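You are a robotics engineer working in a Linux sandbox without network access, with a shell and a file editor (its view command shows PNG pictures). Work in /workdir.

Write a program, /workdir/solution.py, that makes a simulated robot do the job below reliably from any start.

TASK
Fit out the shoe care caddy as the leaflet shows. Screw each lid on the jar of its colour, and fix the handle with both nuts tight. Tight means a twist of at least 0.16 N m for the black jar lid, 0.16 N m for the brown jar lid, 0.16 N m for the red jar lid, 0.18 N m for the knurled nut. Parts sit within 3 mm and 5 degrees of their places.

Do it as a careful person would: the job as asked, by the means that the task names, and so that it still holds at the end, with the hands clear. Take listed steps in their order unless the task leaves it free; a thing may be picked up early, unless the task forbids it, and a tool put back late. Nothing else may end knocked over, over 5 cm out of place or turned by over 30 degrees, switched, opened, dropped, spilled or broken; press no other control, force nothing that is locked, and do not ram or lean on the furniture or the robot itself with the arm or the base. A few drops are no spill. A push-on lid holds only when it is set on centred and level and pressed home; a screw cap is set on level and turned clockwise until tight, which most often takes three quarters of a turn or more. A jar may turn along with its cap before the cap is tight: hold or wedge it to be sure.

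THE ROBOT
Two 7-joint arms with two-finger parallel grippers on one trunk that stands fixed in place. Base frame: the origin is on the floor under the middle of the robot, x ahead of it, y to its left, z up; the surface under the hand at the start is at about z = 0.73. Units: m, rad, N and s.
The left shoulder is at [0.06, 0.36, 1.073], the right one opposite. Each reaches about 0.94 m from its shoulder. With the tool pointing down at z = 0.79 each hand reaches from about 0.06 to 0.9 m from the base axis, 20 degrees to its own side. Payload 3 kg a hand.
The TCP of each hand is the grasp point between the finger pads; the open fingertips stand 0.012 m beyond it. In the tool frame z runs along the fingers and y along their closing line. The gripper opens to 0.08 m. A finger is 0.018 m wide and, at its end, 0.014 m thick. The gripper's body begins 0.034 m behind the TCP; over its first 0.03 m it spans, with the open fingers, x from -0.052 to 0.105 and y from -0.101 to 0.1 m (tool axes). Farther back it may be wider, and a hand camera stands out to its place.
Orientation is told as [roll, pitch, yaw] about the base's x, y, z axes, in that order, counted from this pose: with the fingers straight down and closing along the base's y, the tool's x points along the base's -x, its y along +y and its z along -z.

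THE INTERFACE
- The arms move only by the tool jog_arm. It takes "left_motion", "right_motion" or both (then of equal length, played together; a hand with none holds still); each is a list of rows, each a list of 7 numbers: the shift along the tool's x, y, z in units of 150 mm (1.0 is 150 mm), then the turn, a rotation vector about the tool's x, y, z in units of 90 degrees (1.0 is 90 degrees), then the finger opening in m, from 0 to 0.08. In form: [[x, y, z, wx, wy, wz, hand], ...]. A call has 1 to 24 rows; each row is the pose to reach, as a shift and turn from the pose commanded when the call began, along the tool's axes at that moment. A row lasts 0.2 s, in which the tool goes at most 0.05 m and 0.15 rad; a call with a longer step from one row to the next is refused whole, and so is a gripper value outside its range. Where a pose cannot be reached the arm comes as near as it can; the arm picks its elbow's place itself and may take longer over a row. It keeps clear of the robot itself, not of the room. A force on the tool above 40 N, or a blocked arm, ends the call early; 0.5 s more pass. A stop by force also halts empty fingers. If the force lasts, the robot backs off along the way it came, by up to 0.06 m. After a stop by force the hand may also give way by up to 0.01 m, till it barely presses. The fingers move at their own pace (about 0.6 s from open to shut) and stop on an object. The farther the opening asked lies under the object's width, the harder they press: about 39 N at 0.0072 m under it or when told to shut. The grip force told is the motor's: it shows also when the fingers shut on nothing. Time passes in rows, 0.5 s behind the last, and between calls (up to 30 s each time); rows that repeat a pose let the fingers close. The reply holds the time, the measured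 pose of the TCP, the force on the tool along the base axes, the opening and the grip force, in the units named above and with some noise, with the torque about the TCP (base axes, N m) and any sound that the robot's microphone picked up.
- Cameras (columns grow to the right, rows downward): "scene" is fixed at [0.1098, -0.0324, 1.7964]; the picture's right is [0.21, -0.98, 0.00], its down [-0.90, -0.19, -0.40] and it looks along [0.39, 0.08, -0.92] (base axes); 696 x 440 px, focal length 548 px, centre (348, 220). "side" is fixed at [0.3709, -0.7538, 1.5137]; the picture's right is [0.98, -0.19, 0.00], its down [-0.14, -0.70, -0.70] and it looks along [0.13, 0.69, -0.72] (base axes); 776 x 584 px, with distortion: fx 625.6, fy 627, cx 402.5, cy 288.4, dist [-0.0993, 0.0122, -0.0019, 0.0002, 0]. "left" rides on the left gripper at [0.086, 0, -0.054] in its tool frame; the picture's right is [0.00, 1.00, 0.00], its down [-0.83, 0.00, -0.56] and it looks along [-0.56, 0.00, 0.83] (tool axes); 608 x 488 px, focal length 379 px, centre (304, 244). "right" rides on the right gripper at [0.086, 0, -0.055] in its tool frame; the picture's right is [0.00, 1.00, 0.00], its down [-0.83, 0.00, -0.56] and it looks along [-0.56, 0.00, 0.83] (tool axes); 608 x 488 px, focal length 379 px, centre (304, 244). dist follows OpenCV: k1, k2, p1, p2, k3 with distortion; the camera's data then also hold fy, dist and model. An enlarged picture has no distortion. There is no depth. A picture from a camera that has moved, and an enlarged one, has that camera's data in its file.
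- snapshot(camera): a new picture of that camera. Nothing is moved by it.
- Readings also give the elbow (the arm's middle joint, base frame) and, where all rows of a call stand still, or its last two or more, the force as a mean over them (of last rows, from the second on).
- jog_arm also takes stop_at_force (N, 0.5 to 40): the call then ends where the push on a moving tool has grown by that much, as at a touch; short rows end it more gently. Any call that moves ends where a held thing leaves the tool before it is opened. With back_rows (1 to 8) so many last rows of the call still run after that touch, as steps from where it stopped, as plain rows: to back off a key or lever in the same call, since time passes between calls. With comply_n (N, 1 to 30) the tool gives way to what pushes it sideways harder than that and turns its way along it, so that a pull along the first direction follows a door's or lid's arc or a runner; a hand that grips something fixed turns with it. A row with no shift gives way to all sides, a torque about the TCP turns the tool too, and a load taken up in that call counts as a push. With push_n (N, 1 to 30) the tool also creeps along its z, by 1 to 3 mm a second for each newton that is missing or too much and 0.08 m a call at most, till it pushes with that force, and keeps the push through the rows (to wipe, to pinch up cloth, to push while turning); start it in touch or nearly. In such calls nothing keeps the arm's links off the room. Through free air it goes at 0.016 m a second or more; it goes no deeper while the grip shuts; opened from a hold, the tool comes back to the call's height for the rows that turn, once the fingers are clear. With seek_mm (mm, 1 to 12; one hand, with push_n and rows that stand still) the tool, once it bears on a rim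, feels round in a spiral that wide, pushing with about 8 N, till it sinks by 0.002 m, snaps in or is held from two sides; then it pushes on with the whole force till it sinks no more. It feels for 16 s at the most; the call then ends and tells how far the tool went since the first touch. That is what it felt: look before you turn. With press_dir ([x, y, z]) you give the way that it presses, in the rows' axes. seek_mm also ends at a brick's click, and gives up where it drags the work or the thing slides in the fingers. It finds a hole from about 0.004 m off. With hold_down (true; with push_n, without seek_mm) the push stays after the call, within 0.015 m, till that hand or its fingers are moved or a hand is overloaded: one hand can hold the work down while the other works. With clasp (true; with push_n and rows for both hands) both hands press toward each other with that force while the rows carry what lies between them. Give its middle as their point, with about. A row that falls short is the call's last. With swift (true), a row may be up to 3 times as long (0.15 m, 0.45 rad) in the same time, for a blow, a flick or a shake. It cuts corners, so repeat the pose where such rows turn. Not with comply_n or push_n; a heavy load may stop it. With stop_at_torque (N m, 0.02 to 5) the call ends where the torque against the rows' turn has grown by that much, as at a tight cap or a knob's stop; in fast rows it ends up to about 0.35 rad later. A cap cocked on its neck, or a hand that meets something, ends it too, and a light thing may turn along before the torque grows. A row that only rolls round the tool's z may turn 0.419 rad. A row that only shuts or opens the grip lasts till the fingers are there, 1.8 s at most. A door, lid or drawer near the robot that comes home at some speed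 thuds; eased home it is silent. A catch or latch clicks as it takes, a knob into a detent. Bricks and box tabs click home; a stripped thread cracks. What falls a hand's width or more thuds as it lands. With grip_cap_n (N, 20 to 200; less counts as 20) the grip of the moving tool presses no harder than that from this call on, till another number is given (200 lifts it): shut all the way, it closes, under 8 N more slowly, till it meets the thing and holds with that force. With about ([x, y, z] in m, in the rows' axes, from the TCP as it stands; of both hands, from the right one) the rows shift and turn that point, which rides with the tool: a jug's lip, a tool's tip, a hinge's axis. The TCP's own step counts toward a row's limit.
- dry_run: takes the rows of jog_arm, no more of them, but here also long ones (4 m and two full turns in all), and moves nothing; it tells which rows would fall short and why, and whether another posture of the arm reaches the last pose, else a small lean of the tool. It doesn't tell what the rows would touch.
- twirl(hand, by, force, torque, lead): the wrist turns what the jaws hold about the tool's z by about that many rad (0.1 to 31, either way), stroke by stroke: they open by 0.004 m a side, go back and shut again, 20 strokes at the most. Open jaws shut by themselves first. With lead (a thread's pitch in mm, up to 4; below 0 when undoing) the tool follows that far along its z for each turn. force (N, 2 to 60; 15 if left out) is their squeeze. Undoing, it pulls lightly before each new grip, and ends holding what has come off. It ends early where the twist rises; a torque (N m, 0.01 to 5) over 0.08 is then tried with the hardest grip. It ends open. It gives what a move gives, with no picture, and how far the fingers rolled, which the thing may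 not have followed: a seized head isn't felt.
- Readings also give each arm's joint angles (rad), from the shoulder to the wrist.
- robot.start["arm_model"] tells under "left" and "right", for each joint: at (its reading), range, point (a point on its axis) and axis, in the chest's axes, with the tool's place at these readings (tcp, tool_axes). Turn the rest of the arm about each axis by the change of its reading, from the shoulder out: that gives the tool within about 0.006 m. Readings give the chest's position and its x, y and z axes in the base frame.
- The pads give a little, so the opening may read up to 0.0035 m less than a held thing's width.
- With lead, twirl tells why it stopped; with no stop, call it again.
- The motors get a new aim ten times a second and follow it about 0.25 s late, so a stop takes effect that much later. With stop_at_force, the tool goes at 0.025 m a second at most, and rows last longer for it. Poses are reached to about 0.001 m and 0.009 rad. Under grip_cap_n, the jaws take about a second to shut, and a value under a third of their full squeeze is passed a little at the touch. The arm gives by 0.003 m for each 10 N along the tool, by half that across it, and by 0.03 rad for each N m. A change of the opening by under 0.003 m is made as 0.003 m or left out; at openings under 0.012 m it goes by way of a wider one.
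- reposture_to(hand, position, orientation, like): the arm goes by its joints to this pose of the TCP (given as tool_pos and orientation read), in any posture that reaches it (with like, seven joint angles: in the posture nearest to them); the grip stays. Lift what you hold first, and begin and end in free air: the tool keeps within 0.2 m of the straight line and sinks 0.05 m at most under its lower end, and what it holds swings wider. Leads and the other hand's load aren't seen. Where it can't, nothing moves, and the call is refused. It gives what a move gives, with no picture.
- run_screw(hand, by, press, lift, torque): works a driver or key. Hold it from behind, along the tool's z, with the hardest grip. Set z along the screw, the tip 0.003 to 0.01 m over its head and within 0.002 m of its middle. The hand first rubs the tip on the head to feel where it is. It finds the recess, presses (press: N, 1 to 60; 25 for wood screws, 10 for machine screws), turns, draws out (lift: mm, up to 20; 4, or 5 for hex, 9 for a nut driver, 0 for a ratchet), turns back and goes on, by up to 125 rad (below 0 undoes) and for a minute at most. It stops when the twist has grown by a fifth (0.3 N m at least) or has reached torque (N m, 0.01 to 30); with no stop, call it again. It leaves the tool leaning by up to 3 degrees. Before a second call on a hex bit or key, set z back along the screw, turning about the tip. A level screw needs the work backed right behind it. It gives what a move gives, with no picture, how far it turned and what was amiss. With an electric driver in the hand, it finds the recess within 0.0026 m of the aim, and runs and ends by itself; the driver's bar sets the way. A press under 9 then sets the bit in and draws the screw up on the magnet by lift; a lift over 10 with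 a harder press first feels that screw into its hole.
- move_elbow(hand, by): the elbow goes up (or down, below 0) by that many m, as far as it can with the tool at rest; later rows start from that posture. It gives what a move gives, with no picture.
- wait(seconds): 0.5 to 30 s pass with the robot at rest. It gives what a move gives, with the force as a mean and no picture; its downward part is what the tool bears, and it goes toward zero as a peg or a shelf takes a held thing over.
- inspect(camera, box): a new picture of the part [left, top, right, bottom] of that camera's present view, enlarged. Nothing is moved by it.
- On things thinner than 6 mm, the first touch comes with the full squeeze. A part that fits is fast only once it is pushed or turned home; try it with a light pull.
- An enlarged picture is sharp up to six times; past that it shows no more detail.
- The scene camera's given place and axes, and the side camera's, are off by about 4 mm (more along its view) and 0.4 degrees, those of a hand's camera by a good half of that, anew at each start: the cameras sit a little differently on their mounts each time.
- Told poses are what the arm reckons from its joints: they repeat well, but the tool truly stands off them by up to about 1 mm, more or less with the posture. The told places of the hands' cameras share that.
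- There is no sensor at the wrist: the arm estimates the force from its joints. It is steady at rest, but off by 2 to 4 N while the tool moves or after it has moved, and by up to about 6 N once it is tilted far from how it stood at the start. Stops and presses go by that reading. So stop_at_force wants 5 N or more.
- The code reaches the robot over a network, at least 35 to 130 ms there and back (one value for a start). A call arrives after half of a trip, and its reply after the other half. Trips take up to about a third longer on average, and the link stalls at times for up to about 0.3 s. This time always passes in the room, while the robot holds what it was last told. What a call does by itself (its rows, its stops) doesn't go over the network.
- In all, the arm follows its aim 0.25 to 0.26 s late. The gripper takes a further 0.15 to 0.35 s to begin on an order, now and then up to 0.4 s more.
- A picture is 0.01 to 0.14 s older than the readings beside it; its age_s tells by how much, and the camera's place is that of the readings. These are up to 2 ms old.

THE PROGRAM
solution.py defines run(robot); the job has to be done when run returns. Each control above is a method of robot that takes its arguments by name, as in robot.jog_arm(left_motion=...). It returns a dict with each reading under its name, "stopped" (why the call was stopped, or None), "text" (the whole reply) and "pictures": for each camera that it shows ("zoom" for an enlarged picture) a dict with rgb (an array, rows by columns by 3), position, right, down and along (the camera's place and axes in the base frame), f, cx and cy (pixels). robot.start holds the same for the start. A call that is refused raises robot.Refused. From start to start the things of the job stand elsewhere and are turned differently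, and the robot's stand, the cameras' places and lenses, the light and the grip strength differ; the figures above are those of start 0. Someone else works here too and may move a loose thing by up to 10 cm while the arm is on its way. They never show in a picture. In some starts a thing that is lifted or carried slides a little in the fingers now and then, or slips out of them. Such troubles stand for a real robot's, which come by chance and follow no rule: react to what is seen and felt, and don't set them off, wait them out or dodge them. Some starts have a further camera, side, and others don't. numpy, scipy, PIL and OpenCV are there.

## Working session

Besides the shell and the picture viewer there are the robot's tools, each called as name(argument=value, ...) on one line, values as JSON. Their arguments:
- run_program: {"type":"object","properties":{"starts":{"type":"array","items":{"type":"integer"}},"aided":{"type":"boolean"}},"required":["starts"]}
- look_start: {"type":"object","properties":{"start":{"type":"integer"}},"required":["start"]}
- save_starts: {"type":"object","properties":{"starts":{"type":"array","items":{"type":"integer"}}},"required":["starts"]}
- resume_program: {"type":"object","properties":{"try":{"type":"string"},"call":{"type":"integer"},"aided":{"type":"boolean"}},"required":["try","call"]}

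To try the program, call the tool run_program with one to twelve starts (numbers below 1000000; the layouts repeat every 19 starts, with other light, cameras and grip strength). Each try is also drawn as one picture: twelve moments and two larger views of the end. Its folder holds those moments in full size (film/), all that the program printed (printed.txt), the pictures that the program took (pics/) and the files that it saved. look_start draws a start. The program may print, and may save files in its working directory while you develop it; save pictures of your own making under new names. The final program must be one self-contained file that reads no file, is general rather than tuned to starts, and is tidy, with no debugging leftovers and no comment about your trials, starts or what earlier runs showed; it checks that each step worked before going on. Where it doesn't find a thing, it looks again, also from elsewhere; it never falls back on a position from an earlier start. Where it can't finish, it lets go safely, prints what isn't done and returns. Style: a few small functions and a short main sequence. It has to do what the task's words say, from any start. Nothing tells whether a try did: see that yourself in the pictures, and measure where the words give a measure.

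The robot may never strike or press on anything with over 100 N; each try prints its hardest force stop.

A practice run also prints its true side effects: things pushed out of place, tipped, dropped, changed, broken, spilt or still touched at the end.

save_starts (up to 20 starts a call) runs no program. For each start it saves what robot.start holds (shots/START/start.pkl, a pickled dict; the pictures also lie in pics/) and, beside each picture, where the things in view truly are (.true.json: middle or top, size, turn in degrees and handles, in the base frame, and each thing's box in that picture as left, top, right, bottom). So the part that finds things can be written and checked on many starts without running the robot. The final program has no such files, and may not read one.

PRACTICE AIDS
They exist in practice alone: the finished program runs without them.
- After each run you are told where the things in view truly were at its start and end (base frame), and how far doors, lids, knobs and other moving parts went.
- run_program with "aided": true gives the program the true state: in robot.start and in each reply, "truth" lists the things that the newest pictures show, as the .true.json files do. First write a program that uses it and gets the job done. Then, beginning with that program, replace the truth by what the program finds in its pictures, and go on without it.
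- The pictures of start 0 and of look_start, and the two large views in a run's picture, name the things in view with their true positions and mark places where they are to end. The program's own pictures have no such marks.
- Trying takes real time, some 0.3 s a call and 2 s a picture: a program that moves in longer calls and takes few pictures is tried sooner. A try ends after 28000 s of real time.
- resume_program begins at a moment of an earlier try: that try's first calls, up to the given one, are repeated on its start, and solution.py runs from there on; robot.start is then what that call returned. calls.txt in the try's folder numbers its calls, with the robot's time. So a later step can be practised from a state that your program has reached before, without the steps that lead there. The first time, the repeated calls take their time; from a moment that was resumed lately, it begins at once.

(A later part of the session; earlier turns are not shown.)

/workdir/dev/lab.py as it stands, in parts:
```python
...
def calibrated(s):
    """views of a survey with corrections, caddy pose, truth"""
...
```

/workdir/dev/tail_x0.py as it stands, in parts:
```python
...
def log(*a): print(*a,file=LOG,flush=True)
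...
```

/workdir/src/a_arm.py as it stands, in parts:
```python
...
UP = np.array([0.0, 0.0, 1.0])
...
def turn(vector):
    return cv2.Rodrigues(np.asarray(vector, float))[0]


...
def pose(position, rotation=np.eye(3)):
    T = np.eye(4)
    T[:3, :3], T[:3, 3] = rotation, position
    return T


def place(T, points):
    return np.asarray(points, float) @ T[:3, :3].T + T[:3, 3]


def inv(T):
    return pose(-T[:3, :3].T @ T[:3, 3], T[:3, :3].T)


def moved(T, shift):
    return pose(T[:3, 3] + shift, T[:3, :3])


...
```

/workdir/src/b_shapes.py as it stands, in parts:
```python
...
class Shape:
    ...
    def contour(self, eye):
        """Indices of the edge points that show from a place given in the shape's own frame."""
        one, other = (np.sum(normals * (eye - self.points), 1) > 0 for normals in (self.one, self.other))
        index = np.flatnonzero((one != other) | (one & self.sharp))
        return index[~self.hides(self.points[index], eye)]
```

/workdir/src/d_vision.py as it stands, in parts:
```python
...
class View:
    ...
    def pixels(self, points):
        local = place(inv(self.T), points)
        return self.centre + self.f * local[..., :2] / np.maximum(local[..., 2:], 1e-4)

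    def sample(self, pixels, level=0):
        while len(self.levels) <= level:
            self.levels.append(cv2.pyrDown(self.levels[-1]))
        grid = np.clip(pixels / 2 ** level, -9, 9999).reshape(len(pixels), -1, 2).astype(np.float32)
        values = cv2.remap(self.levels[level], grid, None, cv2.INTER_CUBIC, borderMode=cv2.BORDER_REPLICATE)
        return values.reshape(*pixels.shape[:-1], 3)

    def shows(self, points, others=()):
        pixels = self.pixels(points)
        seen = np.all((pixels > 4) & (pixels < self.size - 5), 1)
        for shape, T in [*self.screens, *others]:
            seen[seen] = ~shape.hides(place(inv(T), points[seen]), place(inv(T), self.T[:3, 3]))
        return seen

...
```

```bash
cd /workdir; cat >> src/d_vision.py <<'E'


class Sweep:
    """Where in space the views agree on an edge: level grids, one over the other, for eight directions."""
    CELL, LAYER = 0.003, 0.0055

    def __init__(self, views, low, high):
        self.views, self.low, self.layers = views, np.array(low), {}
        self.size = np.ceil((np.array(high) - low)[:2] / self.CELL).astype(int)
        self.grid = np.dstack([*np.mgrid[:2 * self.size[0], :2 * self.size[1]] - 0.5, np.zeros(2 * self.size)]) * self.CELL / 2 + low

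    def layer(self, number):
        if number not in self.layers:
            points, total, count = self.grid + UP * number * self.LAYER, 0, 0.3
            for view in self.views:
                coarse = points[2::4, 2::4]
                seen = view.shows(coarse.reshape(-1, 3)).reshape(coarse.shape[:2]).astype(np.float32)
                seen = cv2.resize(cv2.erode(seen, None), self.size[::-1])
                total, count = total + seen * self.directions(view, points), count + seen
            self.layers[number] = np.pad(total / np.maximum(count, 2.3), ((0, 0), (64, 64), (64, 64)))
        return self.layers[number]

    @staticmethod
    def directions(view, points):
        image = np.log(np.maximum(view.sample(view.pixels(points)), 0) + 15)
        dx, dy = cv2.Sobel(image, -1, 0, 1), cv2.Sobel(image, -1, 1, 0)
        a, b = (dx * dx - dy * dy).sum(2), 2 * (dx * dy).sum(2)
        power = np.hypot(a, b) + 1e-6
        strength = power / (power + 0.12) * np.sqrt(power / cv2.dilate(power, np.ones((3, 3))))
        maps = [strength * np.maximum(-(a * np.cos(angle) + b * np.sin(angle)) / power, 0) ** 2 for angle in np.arange(8, dtype=np.float32) * np.pi / 4]
        maps = np.array([cv2.dilate(one, np.ones((4, 4)))[1::2, 1::2] for one in maps])
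        return maps - maps.mean(0)

    def search(self, shape, poses, count):
        """The best few places for a shape; `poses` tell how it may be turned and how high it may lie."""
        best, which = np.full(self.size, -1.0, np.float32), np.zeros(self.size, int)
        for number, T in enumerate(poses):
            index = shape.contour(place(inv(T), T[:3, 3] + UP))
            index = index[np.abs(shape.tangents[index] @ T[2, :3]) < 0.6]
            index = index[::1 + len(index) // 80]
            cells = np.round((place(T, shape.points[index]) - UP * self.low[2]) / [self.CELL, self.CELL, self.LAYER]).astype(int)
            tangents = shape.tangents[index] @ T[:3, :3].T
            ways = np.round(np.arctan2(tangents[:, 1], tangents[:, 0]) * 8 / np.pi).astype(int) % 8
            score = np.zeros(self.size, np.float32)
            for (x, y, z), way in zip(cells + [64, 64, 0], ways):
                score += self.layer(z)[way, x:x + self.size[0], y:y + self.size[1]]
            score /= len(ways)
            which[score > best], best = number, np.maximum(best, score)
        peaks = np.argwhere(best == cv2.dilate(best, np.ones((5, 5))))
        peaks = peaks[np.argsort(-best[tuple(peaks.T)])[:count]]
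        return [(best[x, y], moved(poses[which[x, y]], [*self.low[:2] + self.CELL * np.array([x, y]), 0])) for x, y in peaks]
E
cat > dev/t_find.py <<'E'
from lab import *
TN={'JAR':'cream jar','LID':'jar lid','SPONGE':'sponge','BRUSH':'brush','BLOCK':'block','DAUBER':'cream dauber','HANDLE':'handle','LONG':'long div','SHORT':'short div','NUT':'xxx'}
SIDES={'JAR':0,'LID':0,'SPONGE':4,'BRUSH':2,'BLOCK':2,'DAUBER':0,'HANDLE':2,'LONG':1,'SHORT':2,'NUT':0}
for s in map(int,sys.argv[1:]):
    c=calibrated(s)
    if not c: continue
    vs,C,truth=c; vs=[v for v in vs if v.tag=='survey']; t=time.time()
    sw=Sweep(vs,C[:3,3]+[-.29,-.52,-.011],C[:3,3]+[.27,.53,0]); out=[]
    for k,n in TN.items():
        sh=globals()[k]; m=int(np.ceil(2*np.pi*sh.radius/.006/SIDES[k])) if SIDES[k] else 1
        poses=[pose([0,0,C[2,3]+dz],turn(UP*2*np.pi/max(SIDES[k],1)*j/m)) for j in range(m) for dz in (0,-.0055,-.011)]
        r=sw.search(sh,poses,30); ranks=[]
        for x in truth:
            if n in x['name']:
                d=[np.linalg.norm(place(T,sh.middle)[:2]-x['centre'][:2]) for _,T in r]; i=[j for j in range(len(d)) if d[j]<(.014 if x['tilt'] else .007)]
                ranks.append(f"{i[0]}:{r[i[0]][0]:.2f}"+('t' if x['tilt'] else '') if i else 'MISS')
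        out.append(f"{k[:3]} {','.join(ranks) if ranks else [round(float(a),2) for a,_ in r[:4]]}")
    print(s,round(time.time()-t,1),' '.join(out))
E
cd dev; python3 t_find.py 0 1 2
```

```text
0 6.1 JAR 1:0.40t,0:0.55,7:0.22t LID 2:0.48,1:0.49 SPO 0:0.50 BRU 0:0.51 BLO 0:0.54 DAU 0:0.36,1:0.30,4:0.21 HAN 0:0.52 LON 0:0.54 SHO 18:0.57,15:0.57,26:0.53 NUT [0.29, 0.26, 0.2, 0.19]
1 5.6 JAR 2:0.43t,0:0.56,1:0.53 LID 2:0.47,1:0.48 SPO 0:0.38t BRU 0:0.55 BLO 0:0.56 DAU 0:0.35,1:0.33,4:0.20 HAN 0:0.52 LON 0:0.55 SHO 10:0.57,12:0.56,23:0.54 NUT [0.34, 0.21, 0.19, 0.18]
2 5.7 JAR 2:0.47t,0:0.56,1:0.53 LID 2:0.44t,1:0.45 SPO 0:0.51 BRU 0:0.51 BLO 0:0.44 DAU 0:0.36,1:0.31,5:0.20 HAN 0:0.54 LON 1:0.54 SHO 16:0.57,19:0.55,28:0.53 NUT [0.36, 0.19, 0.19, 0.19]
```

```bash
cd /workdir && ls && ls src dev runs && cat dev/mk.sh && cat src/a_arm.py src/b_shapes.py
```

```text
__pycache__
dev
pics
runs
shots
solution.py
src
start0
truth_all.txt
dev:
ba.py
ba_caddy.py
ba_caddy2.py
ba_caddy3.py
board.py
cache_0.pkl
cache_1.pkl
cache_10.pkl
cache_14.pkl
cache_2.pkl
cache_5.pkl
dims.py
dims2.py
dims3.py
dims4.py
dims5.py
dims6.py
e_cal.pkl
e_right0.npy
fing.py
geo.py
grid.py
lab.py
lib0.py
lsq.py
mk.sh
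mount.py
mount2.py
sheet.py
spread.py
t1.py
t_cal.py
t_find.py
t_ik.py
t_plan.py
tail_cal.py
tail_survey.py
tail_x0.py
tail_x1.py
tail_x2.py
tail_x3.py

runs:
002_start0
003_start0
004_start0
005_start0
005_start1
005_start10
005_start5
006_start0
006_start1
006_start2
006_start3
006_start4
006_start5
006_start6
006_start7
006_start8
006_start9
007_start0
008_start0
009_start1
009_start2
009_start3
009_start4
009_start5
009_start6
009_start7
009_start8
009_start9
010_start10
010_start11
010_start12
010_start13
010_start14
010_start15
010_start16
010_start17
010_start18
010_start4
010_start8
011_start0
012_start0
013_start0
014_start0
015_start0
016_start0
017_start0
018_start0
019_start0
020_start0

src:
a_arm.py
b_shapes.py
c_parts.py
d_vision.py
e_hand.py
g_plan.py
#!/bin/bash
cd /workdir; cat src/*.py $(for t in "$@"; do echo dev/tail_$t.py; done) > solution.py; python3 -m py_compile solution.py && echo ok
import functools

import cv2
import numpy as np
from scipy.optimize import least_squares
from scipy.spatial.transform import Rotation

UP = np.array([0.0, 0.0, 1.0])
DOWN = np.diag([-1.0, 1.0, -1.0])


class Trouble(Exception):
    """A step did not work out."""


def turn(vector):
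    return cv2.Rodrigues(np.asarray(vector, float))[0]


def turn_of(matrix):
    return Rotation.from_matrix(matrix).as_rotvec()


def unit(v):
    return v / np.maximum(np.linalg.norm(v, axis=-1, keepdims=True), 1e-12)


def pose(position, rotation=np.eye(3)):
    T = np.eye(4)
    T[:3, :3], T[:3, 3] = rotation, position
    return T


def place(T, points):
    return np.asarray(points, float) @ T[:3, :3].T + T[:3, 3]


def inv(T):
    return pose(-T[:3, :3].T @ T[:3, 3], T[:3, :3].T)


def moved(T, shift):
    return pose(T[:3, 3] + shift, T[:3, :3])


def downward(yaw, pitch=0.0):
    """Tool axes with the fingers down; pitch turns the camera's view towards the vertical."""
    return turn(UP * yaw) @ turn([0, pitch, 0]) @ DOWN


class Arm:
    def __init__(self, robot, side):
        self.robot, self.side = robot, side
        model = robot.start["arm_model"][side]
        chest = pose(robot.start["chest position"], np.array(robot.start["chest axes"]).T)
        self.q0, self.range = np.array(model["at"]), np.array(model["range"])
        self.points = place(chest, model["point"])
        self.axes = unit(np.array(model["axis"]) @ chest[:3, :3].T)
        self.tool0 = chest @ pose(model["tcp"], np.array(model["tool_axes"]).T)
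        self.sign = np.sign(self.axes[0, 2])
        self.jaws = 0.08
        self.read(robot.start)

    def read(self, reply):
        self.reply = reply
        angles = Rotation.from_euler("xyz", reply[self.side + "_orientation"])
        self.T = pose(reply[self.side + "_tool_pos"], angles.as_matrix() @ DOWN)
        self.q = np.array(reply[self.side + "_joint angles"])
        self.opening = reply[self.side + "_opening"]
        self.force = np.array(reply[self.side + "_force"])
        self.torque = np.array(reply[self.side + "_wrist_torque"])
        return reply

    def chain(self, q):
        T, points, axes = np.eye(4), [], []
        for point, axis, angle in zip(self.points, self.axes, q - self.q0):
            points.append(place(T, point))
            axes.append(T[:3, :3] @ axis)
            R = turn(axis * angle)
            T = T @ pose(point - R @ point, R)
        return T @ self.tool0, np.array(points), np.array(axes)

    def posture(self, goal):
        """Joint angles for a tool pose and how awkward they are (inf: out of reach).

        The elbow stays up; where the arm has to fold too far, it swings to the robot's right."""
        offset = goal[:3, 3] - self.points[0]
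        bearing = np.arctan2(offset[1], offset[0])
        yaw = np.arctan2(-goal[0, 1], goal[1, 1])
        low, high = self.range[:, 0] + 0.12, self.range[:, 1] - 0.12
        low[3], high[3] = 0.6, self.range[3, 1] - 0.03
        roll = (self.sign * (bearing - yaw) - low[6] + 0.28) % (2 * np.pi) + low[6] - 0.28
        near = np.clip((0.32 - np.hypot(*offset[:2])) / 0.1, 0, 1)
        rest = np.array([self.sign * bearing, 0.0, 0.0, 2.2, 0.0, 1.0, roll])
        rest += near * np.array([0.6 * self.sign, -0.9, -0.8 * self.sign, 0.5, -0.6 * self.sign, 0, 0])
        weight = np.array([0.3, 0.02, 1.0, 0.02, 0.5, 0.02, 0.02])

        def misses(q):
            T = self.chain(q)[0]
            return np.r_[300 * (T[:3, 3] - goal[:3, 3]), 100 * turn_of(T[:3, :3] @ goal[:3, :3].T), weight * (q - rest)]

        def slopes(q):
            T, points, axes = self.chain(q)
            return np.vstack([300 * np.cross(axes, T[:3, 3] - points).T, 100 * axes.T, np.diag(weight)])

        fit = least_squares(misses, np.clip(rest, low + 0.01, high - 0.01), slopes, bounds=(low, high), max_nfev=60)
        if np.linalg.norm(fit.fun[:6]) > 0.3:
            return fit.x, np.inf
        room = np.minimum(fit.x - low, high - fit.x)
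        return fit.x, np.linalg.norm(fit.fun[6:]) + np.sum(np.clip(0.25 - room, 0, None)) + near

    def jog(self, goals, jaws=None, step=0.04, angle=0.14, rest=0, **options):
        """Straight moves through the given tool poses; returns why the arm stopped, if it did."""
        self.jaws = self.jaws if jaws is None else jaws
        path = [self.T]
        for goal in np.reshape(goals, (-1, 4, 4)):
            start = path[-1]
            shift, swing = goal[:3, 3] - start[:3, 3], turn_of(goal[:3, :3] @ start[:3, :3].T)
            count = int(np.ceil(max(np.linalg.norm(shift) / step, np.linalg.norm(swing) / angle, 1)))
            path += [pose(start[:3, 3] + shift * s, turn(swing * s) @ start[:3, :3]) for s in np.arange(1, count + 1) / count]
        path += [path[-1]] * rest
        for first in range(0, len(path) - 1, 24):
            rows = [inv(path[first]) @ T for T in path[first + 1:first + 25]]
            rows = [[*(T[:3, 3] / 0.15).tolist(), *(turn_of(T[:3, :3]) / (np.pi / 2)).tolist(), float(self.jaws)] for T in rows]
            self.read(self.robot.jog_arm(**{self.side + "_motion": rows}, **options))
            if self.reply["stopped"]:
                break
        return self.reply["stopped"]

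    def wait(self, seconds=0.5):
        self.read(self.robot.wait(seconds=seconds))

    def swing(self, goal):
        """Go to a pose in free air by the joints, ending in the planned posture."""
        q, cost = self.posture(goal)
        if not np.isfinite(cost):
            raise Trouble(f"the {self.side} hand cannot reach {goal[:3, 3].round(3)}")
        angles = Rotation.from_matrix(goal[:3, :3] @ DOWN).as_euler("xyz")
        self.read(self.robot.reposture_to(hand=self.side, position=goal[:3, 3].tolist(), orientation=angles.tolist(), like=q.tolist()))

    def glide(self, goal):
        """Carry something to a pose, the way round that the joints allow and no lower than either end."""
        start, end, height = self.q, self.posture(goal)[0], max(self.T[2, 3], goal[2, 3])
        path = [self.chain(start + share * (end - start))[0] for share in (0.25, 0.5, 0.75)]
        return self.jog([moved(T, UP * (height - T[2, 3])) for T in [self.T, *path, goal]] + [goal], rest=1)


# ---------------------------------------------------------------- shapes (mm in, metres out)

def outline(length, width, radius=0.0):
    """A rectangle with rounded corners, anticlockwise; with the full radius, a circle."""
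    count = 1 if radius == 0 else 12 if radius > 23 else 8 if radius > 7 else 4
    angles = (np.arange(4 * count) + 0.5) * np.pi / (2 * count)
    ways = np.c_[np.cos(angles), np.sin(angles)]
    return np.sign(ways) * [length / 2 - radius, width / 2 - radius] + ways * radius / np.cos(np.pi / (4 * count))


def disc(diameter):
    return outline(diameter, diameter, diameter / 2)


def at_height(points, z, at=(0, 0)):
    return np.c_[points + at, np.full(len(points), z)] / 1000


class Solid:
    """A convex body through outlines that lie one over the other."""

    def __init__(self, *levels):
        after = np.roll(np.arange(len(levels[0])), -1)
        bands = [unit(np.cross(low[after] - low, high - low)) for low, high in zip(levels, levels[1:])]
        faces = [np.tile(-UP, (len(after), 1)), *bands, np.tile(UP, (len(after), 1))]
        self.corners = np.vstack(levels)
        self.normals = np.unique(np.vstack(faces).round(5), axis=0)
        self.offsets = (self.corners @ self.normals.T).max(0)
        self.middle = self.corners.mean(0)
        self.radius = np.linalg.norm(self.corners - self.middle, axis=1).max()
        self.edges = [edge for level, under, over in zip(levels, faces, faces[1:]) for edge in zip(level, level[after], under, over)]
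        self.edges += [edge for low, high, band in zip(levels, levels[1:], bands)
                       for edge in zip(low[after], high[after], band, band[after])]

    def distance(self, points):
        return (points @ self.normals.T - self.offsets).max(-1)

    def hides(self, points, eye):
        depth = points @ self.normals.T - self.offsets + 0.0002
        slope = (eye - points) @ self.normals.T
        cross = -depth / np.where(np.abs(slope) < 1e-9, 1e-9, slope)
        enter, leave = np.where(slope < -1e-9, cross, 0).max(1), np.where(slope >= -1e-9, cross, 1).min(1)
        return np.maximum(enter, 0) < np.minimum(leave, 1)


def prism(low, z0, z1, at=(0, 0), high=None):
    return Solid(at_height(low, z0, at), at_height(low if high is None else high, z1, at))


def turned(*profile):
    """A round body from pairs of diameter and height."""
    return Solid(*(at_height(disc(profile[1][0]) * diameter / profile[1][0], z) for diameter, z in profile))


def box(x0, x1, y0, y1, z0, z1):
    return prism(outline(abs(x1 - x0), abs(y1 - y0)), z0, z1, ((x0 + x1) / 2, (y0 + y1) / 2))


def ring(points, z, at=(0, 0), facing=1):
    """A line drawn on a face that looks up (1), down (-1) or outwards (0)."""
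    corners = at_height(points, z, at)
    ends = np.roll(corners, -1, 0)
    normals = unit(np.cross(ends - corners, UP)) if facing == 0 else np.tile(UP * facing, (len(corners), 1))
    return list(zip(corners, ends, normals, normals))


class Shape:
    """Solids and the points along their edges. `plain` solids hide and obstruct, but show no clean edge."""

    def __init__(self, solids, rings=(), plain=(), spacing=0.003):
        self.solids = [*solids, *plain]
        rows = []
        for owner, edges in [(solid, solid.edges) for solid in self.solids] + [(None, line) for line in rings]:
            for a, b, one, other in edges:
                count = max(1, round(np.linalg.norm(b - a) / spacing))
                points = a + (np.arange(count)[:, None] + 0.5) / count * (b - a)
                clean = np.full(count, owner not in plain and np.linalg.norm(b - a) > 0.0005)
                for solid in solids:
                    clean &= (solid.distance(points) > 0.00005) | (solid is owner) | (owner is None)
                rows.append(np.c_[points, np.tile(np.r_[unit(b - a), one, other], (count, 1)), clean])
        rows = np.vstack(rows)
        corners = np.vstack([solid.corners for solid in self.solids])
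        self.cloud = np.vstack([corners, rows[np.unique((rows[:, :3] / 0.004).round(), axis=0, return_index=True)[1], :3]])
        self.points, self.tangents, self.one, self.other = np.split(rows[rows[:, 12] > 0, :12], 4, axis=1)
        self.sharp = np.sum(self.one * self.other, 1) < 0.85
        self.sharp |= np.all(self.one == self.other, 1)
        self.low, self.high = corners.min(0), corners.max(0)
        self.middle = (self.low + self.high) / 2
        self.radius = np.linalg.norm(corners - self.middle, axis=1).max()

    def gap(self, points, limit):
        """How far the nearest of the points stays outside, up to `limit`."""
        points = points[np.all((points > self.low - limit) & (points < self.high + limit), 1)]
        return min([limit] + [solid.distance(points).min() for solid in self.solids if len(points)])

    def hides(self, points, eye):
        hidden = np.zeros(len(points), bool)
        rays = unit(points - eye)
        for solid in self.solids:
            near = ~hidden & (np.linalg.norm(np.cross(rays, solid.middle - eye), axis=1) < solid.radius)
            hidden[near] = solid.hides(points[near], eye)
        return hidden

    def contour(self, eye):
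        """Indices of the edge points that show from a place given in the shape's own frame."""
        one, other = (np.sum(normals * (eye - self.points), 1) > 0 for normals in (self.one, self.other))
        index = np.flatnonzero((one != other) | (one & self.sharp))
        return index[~self.hides(self.points[index], eye)]
```

```bash
cd /workdir && cat src/c_parts.py src/d_vision.py
```

```text
def caddy_shape():
    """Origin under its middle, x to the back, y to the left."""
    solids, plain = [box(7.3, 62.6, 30.5, 35.5, 8, 39.5)], [box(-71.2, 71.2, -151.2, 151.2, 0, 8)]
    for side in (-1, 1):
        end = (0, side * 143.4)
        solids += [box(side * 62.6, side * 71.2, -135.6, 135.6, 0, 40), prism(outline(142.4, 15.6), 0, 40, end),
                   prism(outline(67.2, 15.6), 40, 75.2, end, outline(37.4, 15.6)),
                   prism(outline(37.4, 15.6), 75.2, 118.2, end, outline(30, 15.6)), prism(disc(5.6), 118.2, 142.2, end)]
        solids += [box(x - 1.5, x + 1.5, side * 131.6, side * 135.6, 8, 38) for x in (-0.4, 8.4)]
    solids += [box(-62.6, -58.6, y + rib - 1.5, y + rib + 1.5, 8, 38) for y in (-69, 0, 69) for rib in (-4.4, 4.4)]
    return Shape(solids, plain=plain, spacing=0.004)


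@functools.cache
def fingers(opening):
    """Both fingers in the tool frame; the opening in whole mm."""
    solids = []
    for side in (-1, 1):
        slabs = [at_height(outline(width, thick), z, (0, side * (opening + thick) / 2))
                 for z, width, thick in ((-34, 21, 26), (-9, 18, 17), (TIP * 1000, 18, 14))]
        solids += [Solid(*slabs[:2]), Solid(*slabs[1:])]
    return Shape(solids)


TIP = 0.012
PALM = Shape([Solid(*(at_height(outline(*size), z) for z, size in ((-105, (64, 204, 20)), (-64, (48, 206, 20)), (-34, (38, 204, 18))))),
              box(-52, -25, -20, 20, -85, -47), box(74, 110, -13, 13, -85, -47), box(25, 80, -6, 6, -95, -68),
              prism(disc(100), -310, -105)], spacing=0.005)
CADDY = caddy_shape()
LONG = Shape([prism(outline(5, 269.5), 0, 44)]
             + [box(-6.4, -2.5, y + rib - 1.4, y + rib + 1.4, 0, 30) for y in (-69, 0, 69) for rib in (-4.4, 4.4)])
SHORT = Shape([prism(outline(62.6, 5), 0, 44)], spacing=0.002)
JAR = Shape([turned((51, 0), (54.7, 2.2), (54.7, 35.7)), prism(disc(49), 35.7, 50)], [ring(disc(43.6), 50)])
LID = Shape([turned((56.3, 0), (54, 13.9))])
SPONGE = Shape([prism(outline(56, 56, 8.5), 0, 48)], [ring(outline(56, 56, 8.5), 22.5, facing=0)])
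BRUSH = Shape([Solid(*(at_height(outline(48 - cut, 156 - cut, 18 - cut / 2), z) for z, cut in ((24, 0), (41, 0), (45, 8))))],
              plain=[prism(outline(40, 144, 14), 0, 24)])
BLOCK = Shape([prism(outline(48.2, 94), 0, 44)], [ring(disc(12.8), 44, (0, y)) for y in (-33, 0, 33)])
DAUBER = Shape([prism(disc(11.6), 0, 69), prism(disc(22.7), 74.5, 81)], plain=[prism(disc(21), 81, 96)], spacing=0.002)
HANDLE = Shape([prism(outline(25.8, 310.6), 0, 14)], [ring(disc(7.6), 14, (0, y)) for y in (-143.4, 143.4)])
NUT = Shape([turned((25.5, 5), (25.5, 14.2), (22, 15.5))], [ring(disc(6.6), 15.5)], [prism(disc(14), 0, 5)], spacing=0.002)
BOARD = Shape([box(-214, 106, -390, 390, -11, 0)], spacing=0.004)
RACK = Shape([box(-194, -166, -355, -205, 0, 25)])
TABLE = Shape([box(-260, 600, -900, 640, -60, -11)], spacing=0.1)


def grips(depth, shape, yaws=(0,), leans=(0,), shifts=((0, 0),)):
    """Tool poses on a part with the fingertips so many mm under its top, each with a cost."""
    return [(pose([x / 1000, y / 1000, shape.high[2] - depth / 1000 + TIP * np.cos(lean) + 0.009 * abs(np.sin(lean))], downward(yaw, lean)),
             2 * abs(lean) + np.hypot(x, y) / 50) for yaw in yaws for lean in leans for x, y in shifts]


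class Part:
    """A thing to be fitted: how it looks, how it is held and its `spot` in the caddy's frame.

    It looks the same after a turn by 1 / `sides`. The fingers let it go `drop` mm over its spot."""

    def __init__(self, name, shape, sides, width, holds, spot, drop=0.0):
        self.name, self.shape, self.width, self.holds = name, shape, width / 1000, holds
        self.turns = [pose([0, 0, 0], turn(UP * 2 * np.pi * k / sides)) for k in range(sides)]
        self.spot, self.drop = pose(np.array(spot) / 1000), drop / 1000
        self.T = None


def kit():
    """The parts in the order of the leaflet."""
    across, leans = (np.pi / 2, -np.pi / 2), (0, -0.2, 0.2, -0.4, 0.4)
    cells = {"black": 103.5, "brown": 34.5, "red": -34.5}
    holes = {"black": 118.5, "brown": 85.5, "red": 52.5}
    return [Part("long divider", LONG, 1, 5, grips(12, LONG, across), (4, 0, 8)),
            *(Part("short divider", SHORT, 2, 5, grips(14, SHORT, (0,), (0, -0.15, 0.15), [(x, 0) for x in (0, -8, -14, 8, 14)]), (-30.5, y, 8))
              for y in (69, 0, -69)),
            *(Part(f"{colour} jar", JAR, 24, 49, grips(9, JAR, leans=leans), (-30.5, y, 8), 4) for colour, y in cells.items()),
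            *(Part(f"{colour} lid", LID, 36, 55, grips(7, LID), (-30.5, y, 46)) for colour, y in cells.items()),
            Part("sponge", SPONGE, 4, 56, grips(10, SPONGE, leans=leans), (-30.5, -103.5, 8), 7),
            Part("brush", BRUSH, 2, 48, grips(11, BRUSH, across[:1], leans, [(0, y) for y in (0, -12, 12)]), (34.5, -52.5, 8), 11),
            Part("dauber block", BLOCK, 2, 48, grips(8, BLOCK, across[:1], leans, [(0, y) for y in (0, -12, 12)]), (34.5, 85.5, 8), 9),
            *(Part(f"{colour} dauber", DAUBER, 24, 22, grips(24, DAUBER, leans=leans), (34.5, y, 22)) for colour, y in holes.items()),
            Part("handle", HANDLE, 2, 26, grips(12, HANDLE, across[:1], leans), (0, 0, 118.2)),
            *(Part("nut", NUT, 24, 25.5, grips(11, NUT), (0, y, 132.2)) for y in (143.4, -143.4))]


# ---------------------------------------------------------------- seeing

class View:
    """A picture with the pose of its camera; `screens` are shapes with poses that may hide things in it."""

    def __init__(self, picture, correction=np.eye(4), screens=()):
        axes = Rotation.from_matrix(np.c_[picture["right"], picture["down"], picture["along"]]).as_matrix()
        self.told = pose(picture["position"], axes)
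        self.T = self.told @ correction
        self.f, self.centre = picture["f"], np.array([picture["cx"], picture["cy"]]) - 0.5
        self.size = np.array(picture["rgb"].shape[1::-1])
        self.levels = [cv2.GaussianBlur(picture["rgb"].astype(np.float32), (0, 0), 0.7)]
        self.screens = list(screens)

    def pixels(self, points):
        local = place(inv(self.T), points)
        return self.centre + self.f * local[..., :2] / np.maximum(local[..., 2:], 1e-4)

    def sample(self, pixels, level=0):
        while len(self.levels) <= level:
            self.levels.append(cv2.pyrDown(self.levels[-1]))
        grid = np.clip(pixels / 2 ** level, -9, 9999).reshape(len(pixels), -1, 2).astype(np.float32)
        values = cv2.remap(self.levels[level], grid, None, cv2.INTER_CUBIC, borderMode=cv2.BORDER_REPLICATE)
        return values.reshape(*pixels.shape[:-1], 3)

    def shows(self, points, others=()):
        pixels = self.pixels(points)
        seen = np.all((pixels > 4) & (pixels < self.size - 5), 1)
        for shape, T in [*self.screens, *others]:
            seen[seen] = ~shape.hides(place(inv(T), points[seen]), place(inv(T), self.T[:3, 3]))
        return seen

    def edges(self, points, tangents, reach):
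        """Look across predicted edges, about `reach` metres far, for the picture's own.

        Gives for each the plane through the camera and the edge found (its normal in the camera's axes)
        and how plain that edge is (0 to 1)."""
        pixels = self.pixels(points)
        along = unit(self.pixels(points + 1e-4 * tangents) - pixels)
        across = along[:, ::-1] * [-1, 1]
        span = max(reach * self.f / np.median(place(inv(self.T), points)[:, 2]), 1.2)
        level = int(np.clip(np.log2(span / 3), 0, 4))
        step = 2 ** level * (0.5 if span < 4 else 1)
        offsets = np.arange(-np.ceil(1.6 * span / step) - 2, np.ceil(1.6 * span / step) + 3) * step
        beside = np.array([-2, -1, 0, 1, 2]) * 2 ** level * 1.2
        values = self.sample(pixels[:, None, None] + offsets[:, None, None] * across[:, None, None]
                             + beside[:, None] * along[:, None, None], level)
        profile = values.mean(2)
        slope = np.linalg.norm(profile[:, 2:] - profile[:, :-2], axis=2) * 2 ** level / (2 * step)
        askew = np.linalg.norm(values[:, 2:-2, 3:].mean(2) - values[:, 2:-2, :2].mean(2), axis=2) / 3.6
        before, peak, after, offsets = slope[:, :-2], slope[:, 1:-1], slope[:, 2:], offsets[2:-2]
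        plain = peak ** 2 / (peak ** 2 + 4 * askew ** 2 + 3.0 ** 2) * (peak >= before) * (peak >= after)
        plain *= np.sqrt(peak / (peak.max(1, keepdims=True) + 1e-6))
        pick = np.arange(len(points)), np.argmax(plain * np.exp(-0.5 * (offsets / span) ** 2), 1)
        bend = np.minimum(before[pick] - 2 * peak[pick] + after[pick], -1e-6)
        away = offsets[pick[1]] + step * np.clip(0.5 * (before[pick] - after[pick]) / bend, -1, 1)
        found = (pixels + away[:, None] * across - self.centre) / self.f
        return np.c_[across, -np.sum(across * found, 1)], plain[pick]


def observe(shape, T, view, reach, others=()):
    """Edge points of a shape (in its own frame) and what the view shows for them; None if hardly any is in view."""
    index = shape.contour(place(inv(T), view.T[:3, 3]))
    index = index[view.shows(place(T, shape.points[index]), others)]
    if len(index) < 6:
        return None
    return shape.points[index], *view.edges(place(T, shape.points[index]), shape.tangents[index] @ T[:3, :3].T, reach)


def twist(T, step):
    """The pose shifted and turned about its own origin, along the base axes."""
    return pose(T[:3, 3] + step[:3], turn(step[3:]) @ T[:3, :3])


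def fit(shape, guess, views, reach=0.004, spread=(0.01, 0.2), others=(), mount=None):
    """The pose near `guess` at which the shape's edges lie on those in the views, and the share of them that do.

    `spread` tells how far off the guess may be in place and in turn (two numbers, or six).
    With `mount`, the like for the camera on its hand, the views are corrected as well."""
    T, share, slip = guess, 0.0, np.zeros(6)
    stiffness = 1 / np.r_[np.repeat(spread, 6 // len(spread)), np.repeat(mount or (1e-9, 1e-9), 3)] ** 2
    for reach in np.geomspace(reach, 0.0004, 3 + int(1.5 * np.log2(reach / 0.0004))):
        seen = [(view, *found) for view in views for found in [observe(shape, T, view, reach, others)] if found]
        if not seen:
            return T, 0.0
        points, lines, plain = (np.concatenate([found[column] for found in seen]) for column in (1, 2, 3))
        for _ in range(4):
            local = np.vstack([place(inv(view.T) @ T, spots) for view, spots, *_ in seen])
            planes = np.vstack([normals @ view.T[:3, :3].T for view, _, normals, _ in seen])
            noise = np.hypot(0.5 * local[:, 2] / np.hstack([np.full(len(spots), view.f) for view, spots, *_ in seen]), 0.00012)
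            miss = np.sum(lines * local, 1)
            slopes = np.c_[planes, np.cross(points @ T[:3, :3].T, planes), -lines, np.cross(lines, local)]
            weight = plain / (1 + (miss / np.maximum(0.6 * reach, 1.5 * noise)) ** 2) ** 2 / np.maximum(noise, reach / 2) ** 2 / 4
            gone = np.r_[T[:3, 3] - guess[:3, 3], turn_of(T[:3, :3] @ guess[:3, :3].T), slip]
            step = -np.linalg.solve(slopes.T @ (slopes * weight[:, None]) + np.diag(stiffness), slopes.T @ (weight * miss) + stiffness * gone)
            T, slip = twist(T, step[:6]), slip + step[6:]
            for view in views if mount else ():
                view.T = view.T @ pose(step[6:9], turn(step[9:]))
        share = np.mean(np.minimum(1.5 * plain, 1) * np.exp(-0.5 * (miss / (2 * noise)) ** 2))
    return T, share


class Sweep:
    """Where in space the views agree on an edge: level grids, one over the other, for eight directions."""
    CELL, LAYER = 0.003, 0.0055

    def __init__(self, views, low, high):
        self.views, self.low, self.layers = views, np.array(low), {}
        self.size = np.ceil((np.array(high) - low)[:2] / self.CELL).astype(int)
        self.grid = np.dstack([*np.mgrid[:2 * self.size[0], :2 * self.size[1]] - 0.5, np.zeros(2 * self.size)]) * self.CELL / 2 + low

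    def layer(self, number):
        if number not in self.layers:
            points, total, count = self.grid + UP * number * self.LAYER, 0, 0.3
            for view in self.views:
                coarse = points[2::4, 2::4]
                seen = view.shows(coarse.reshape(-1, 3)).reshape(coarse.shape[:2]).astype(np.float32)
                seen = cv2.resize(cv2.erode(seen, None), self.size[::-1])
                total, count = total + seen * self.directions(view, points), count + seen
            self.layers[number] = np.pad(total / np.maximum(count, 2.3), ((0, 0), (64, 64), (64, 64)))
        return self.layers[number]

    @staticmethod
    def directions(view, points):
        image = np.log(np.maximum(view.sample(view.pixels(points)), 0) + 15)
        dx, dy = cv2.Sobel(image, -1, 0, 1), cv2.Sobel(image, -1, 1, 0)
        a, b = (dx * dx - dy * dy).sum(2), 2 * (dx * dy).sum(2)
        power = np.hypot(a, b) + 1e-6
        strength = power / (power + 0.12) * np.sqrt(power / cv2.dilate(power, np.ones((3, 3))))
        maps = [strength * np.maximum(-(a * np.cos(angle) + b * np.sin(angle)) / power, 0) ** 2 for angle in np.arange(8, dtype=np.float32) * np.pi / 4]
        maps = np.array([cv2.dilate(one, np.ones((4, 4)))[1::2, 1::2] for one in maps])
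        return maps - maps.mean(0)

    def search(self, shape, poses, count):
        """The best few places for a shape; `poses` tell how it may be turned and how high it may lie."""
        best, which = np.full(self.size, -1.0, np.float32), np.zeros(self.size, int)
        for number, T in enumerate(poses):
            index = shape.contour(place(inv(T), T[:3, 3] + UP))
            index = index[np.abs(shape.tangents[index] @ T[2, :3]) < 0.6]
            index = index[::1 + len(index) // 80]
            cells = np.round((place(T, shape.points[index]) - UP * self.low[2]) / [self.CELL, self.CELL, self.LAYER]).astype(int)
            tangents = shape.tangents[index] @ T[:3, :3].T
            ways = np.round(np.arctan2(tangents[:, 1], tangents[:, 0]) * 8 / np.pi).astype(int) % 8
            score = np.zeros(self.size, np.float32)
            for (x, y, z), way in zip(cells + [64, 64, 0], ways):
                score += self.layer(z)[way, x:x + self.size[0], y:y + self.size[1]]
            score /= len(ways)
            which[score > best], best = number, np.maximum(best, score)
        peaks = np.argwhere(best == cv2.dilate(best, np.ones((5, 5))))
        peaks = peaks[np.argsort(-best[tuple(peaks.T)])[:count]]
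        return [(best[x, y], moved(poses[which[x, y]], [*self.low[:2] + self.CELL * np.array([x, y]), 0])) for x, y in peaks]
```

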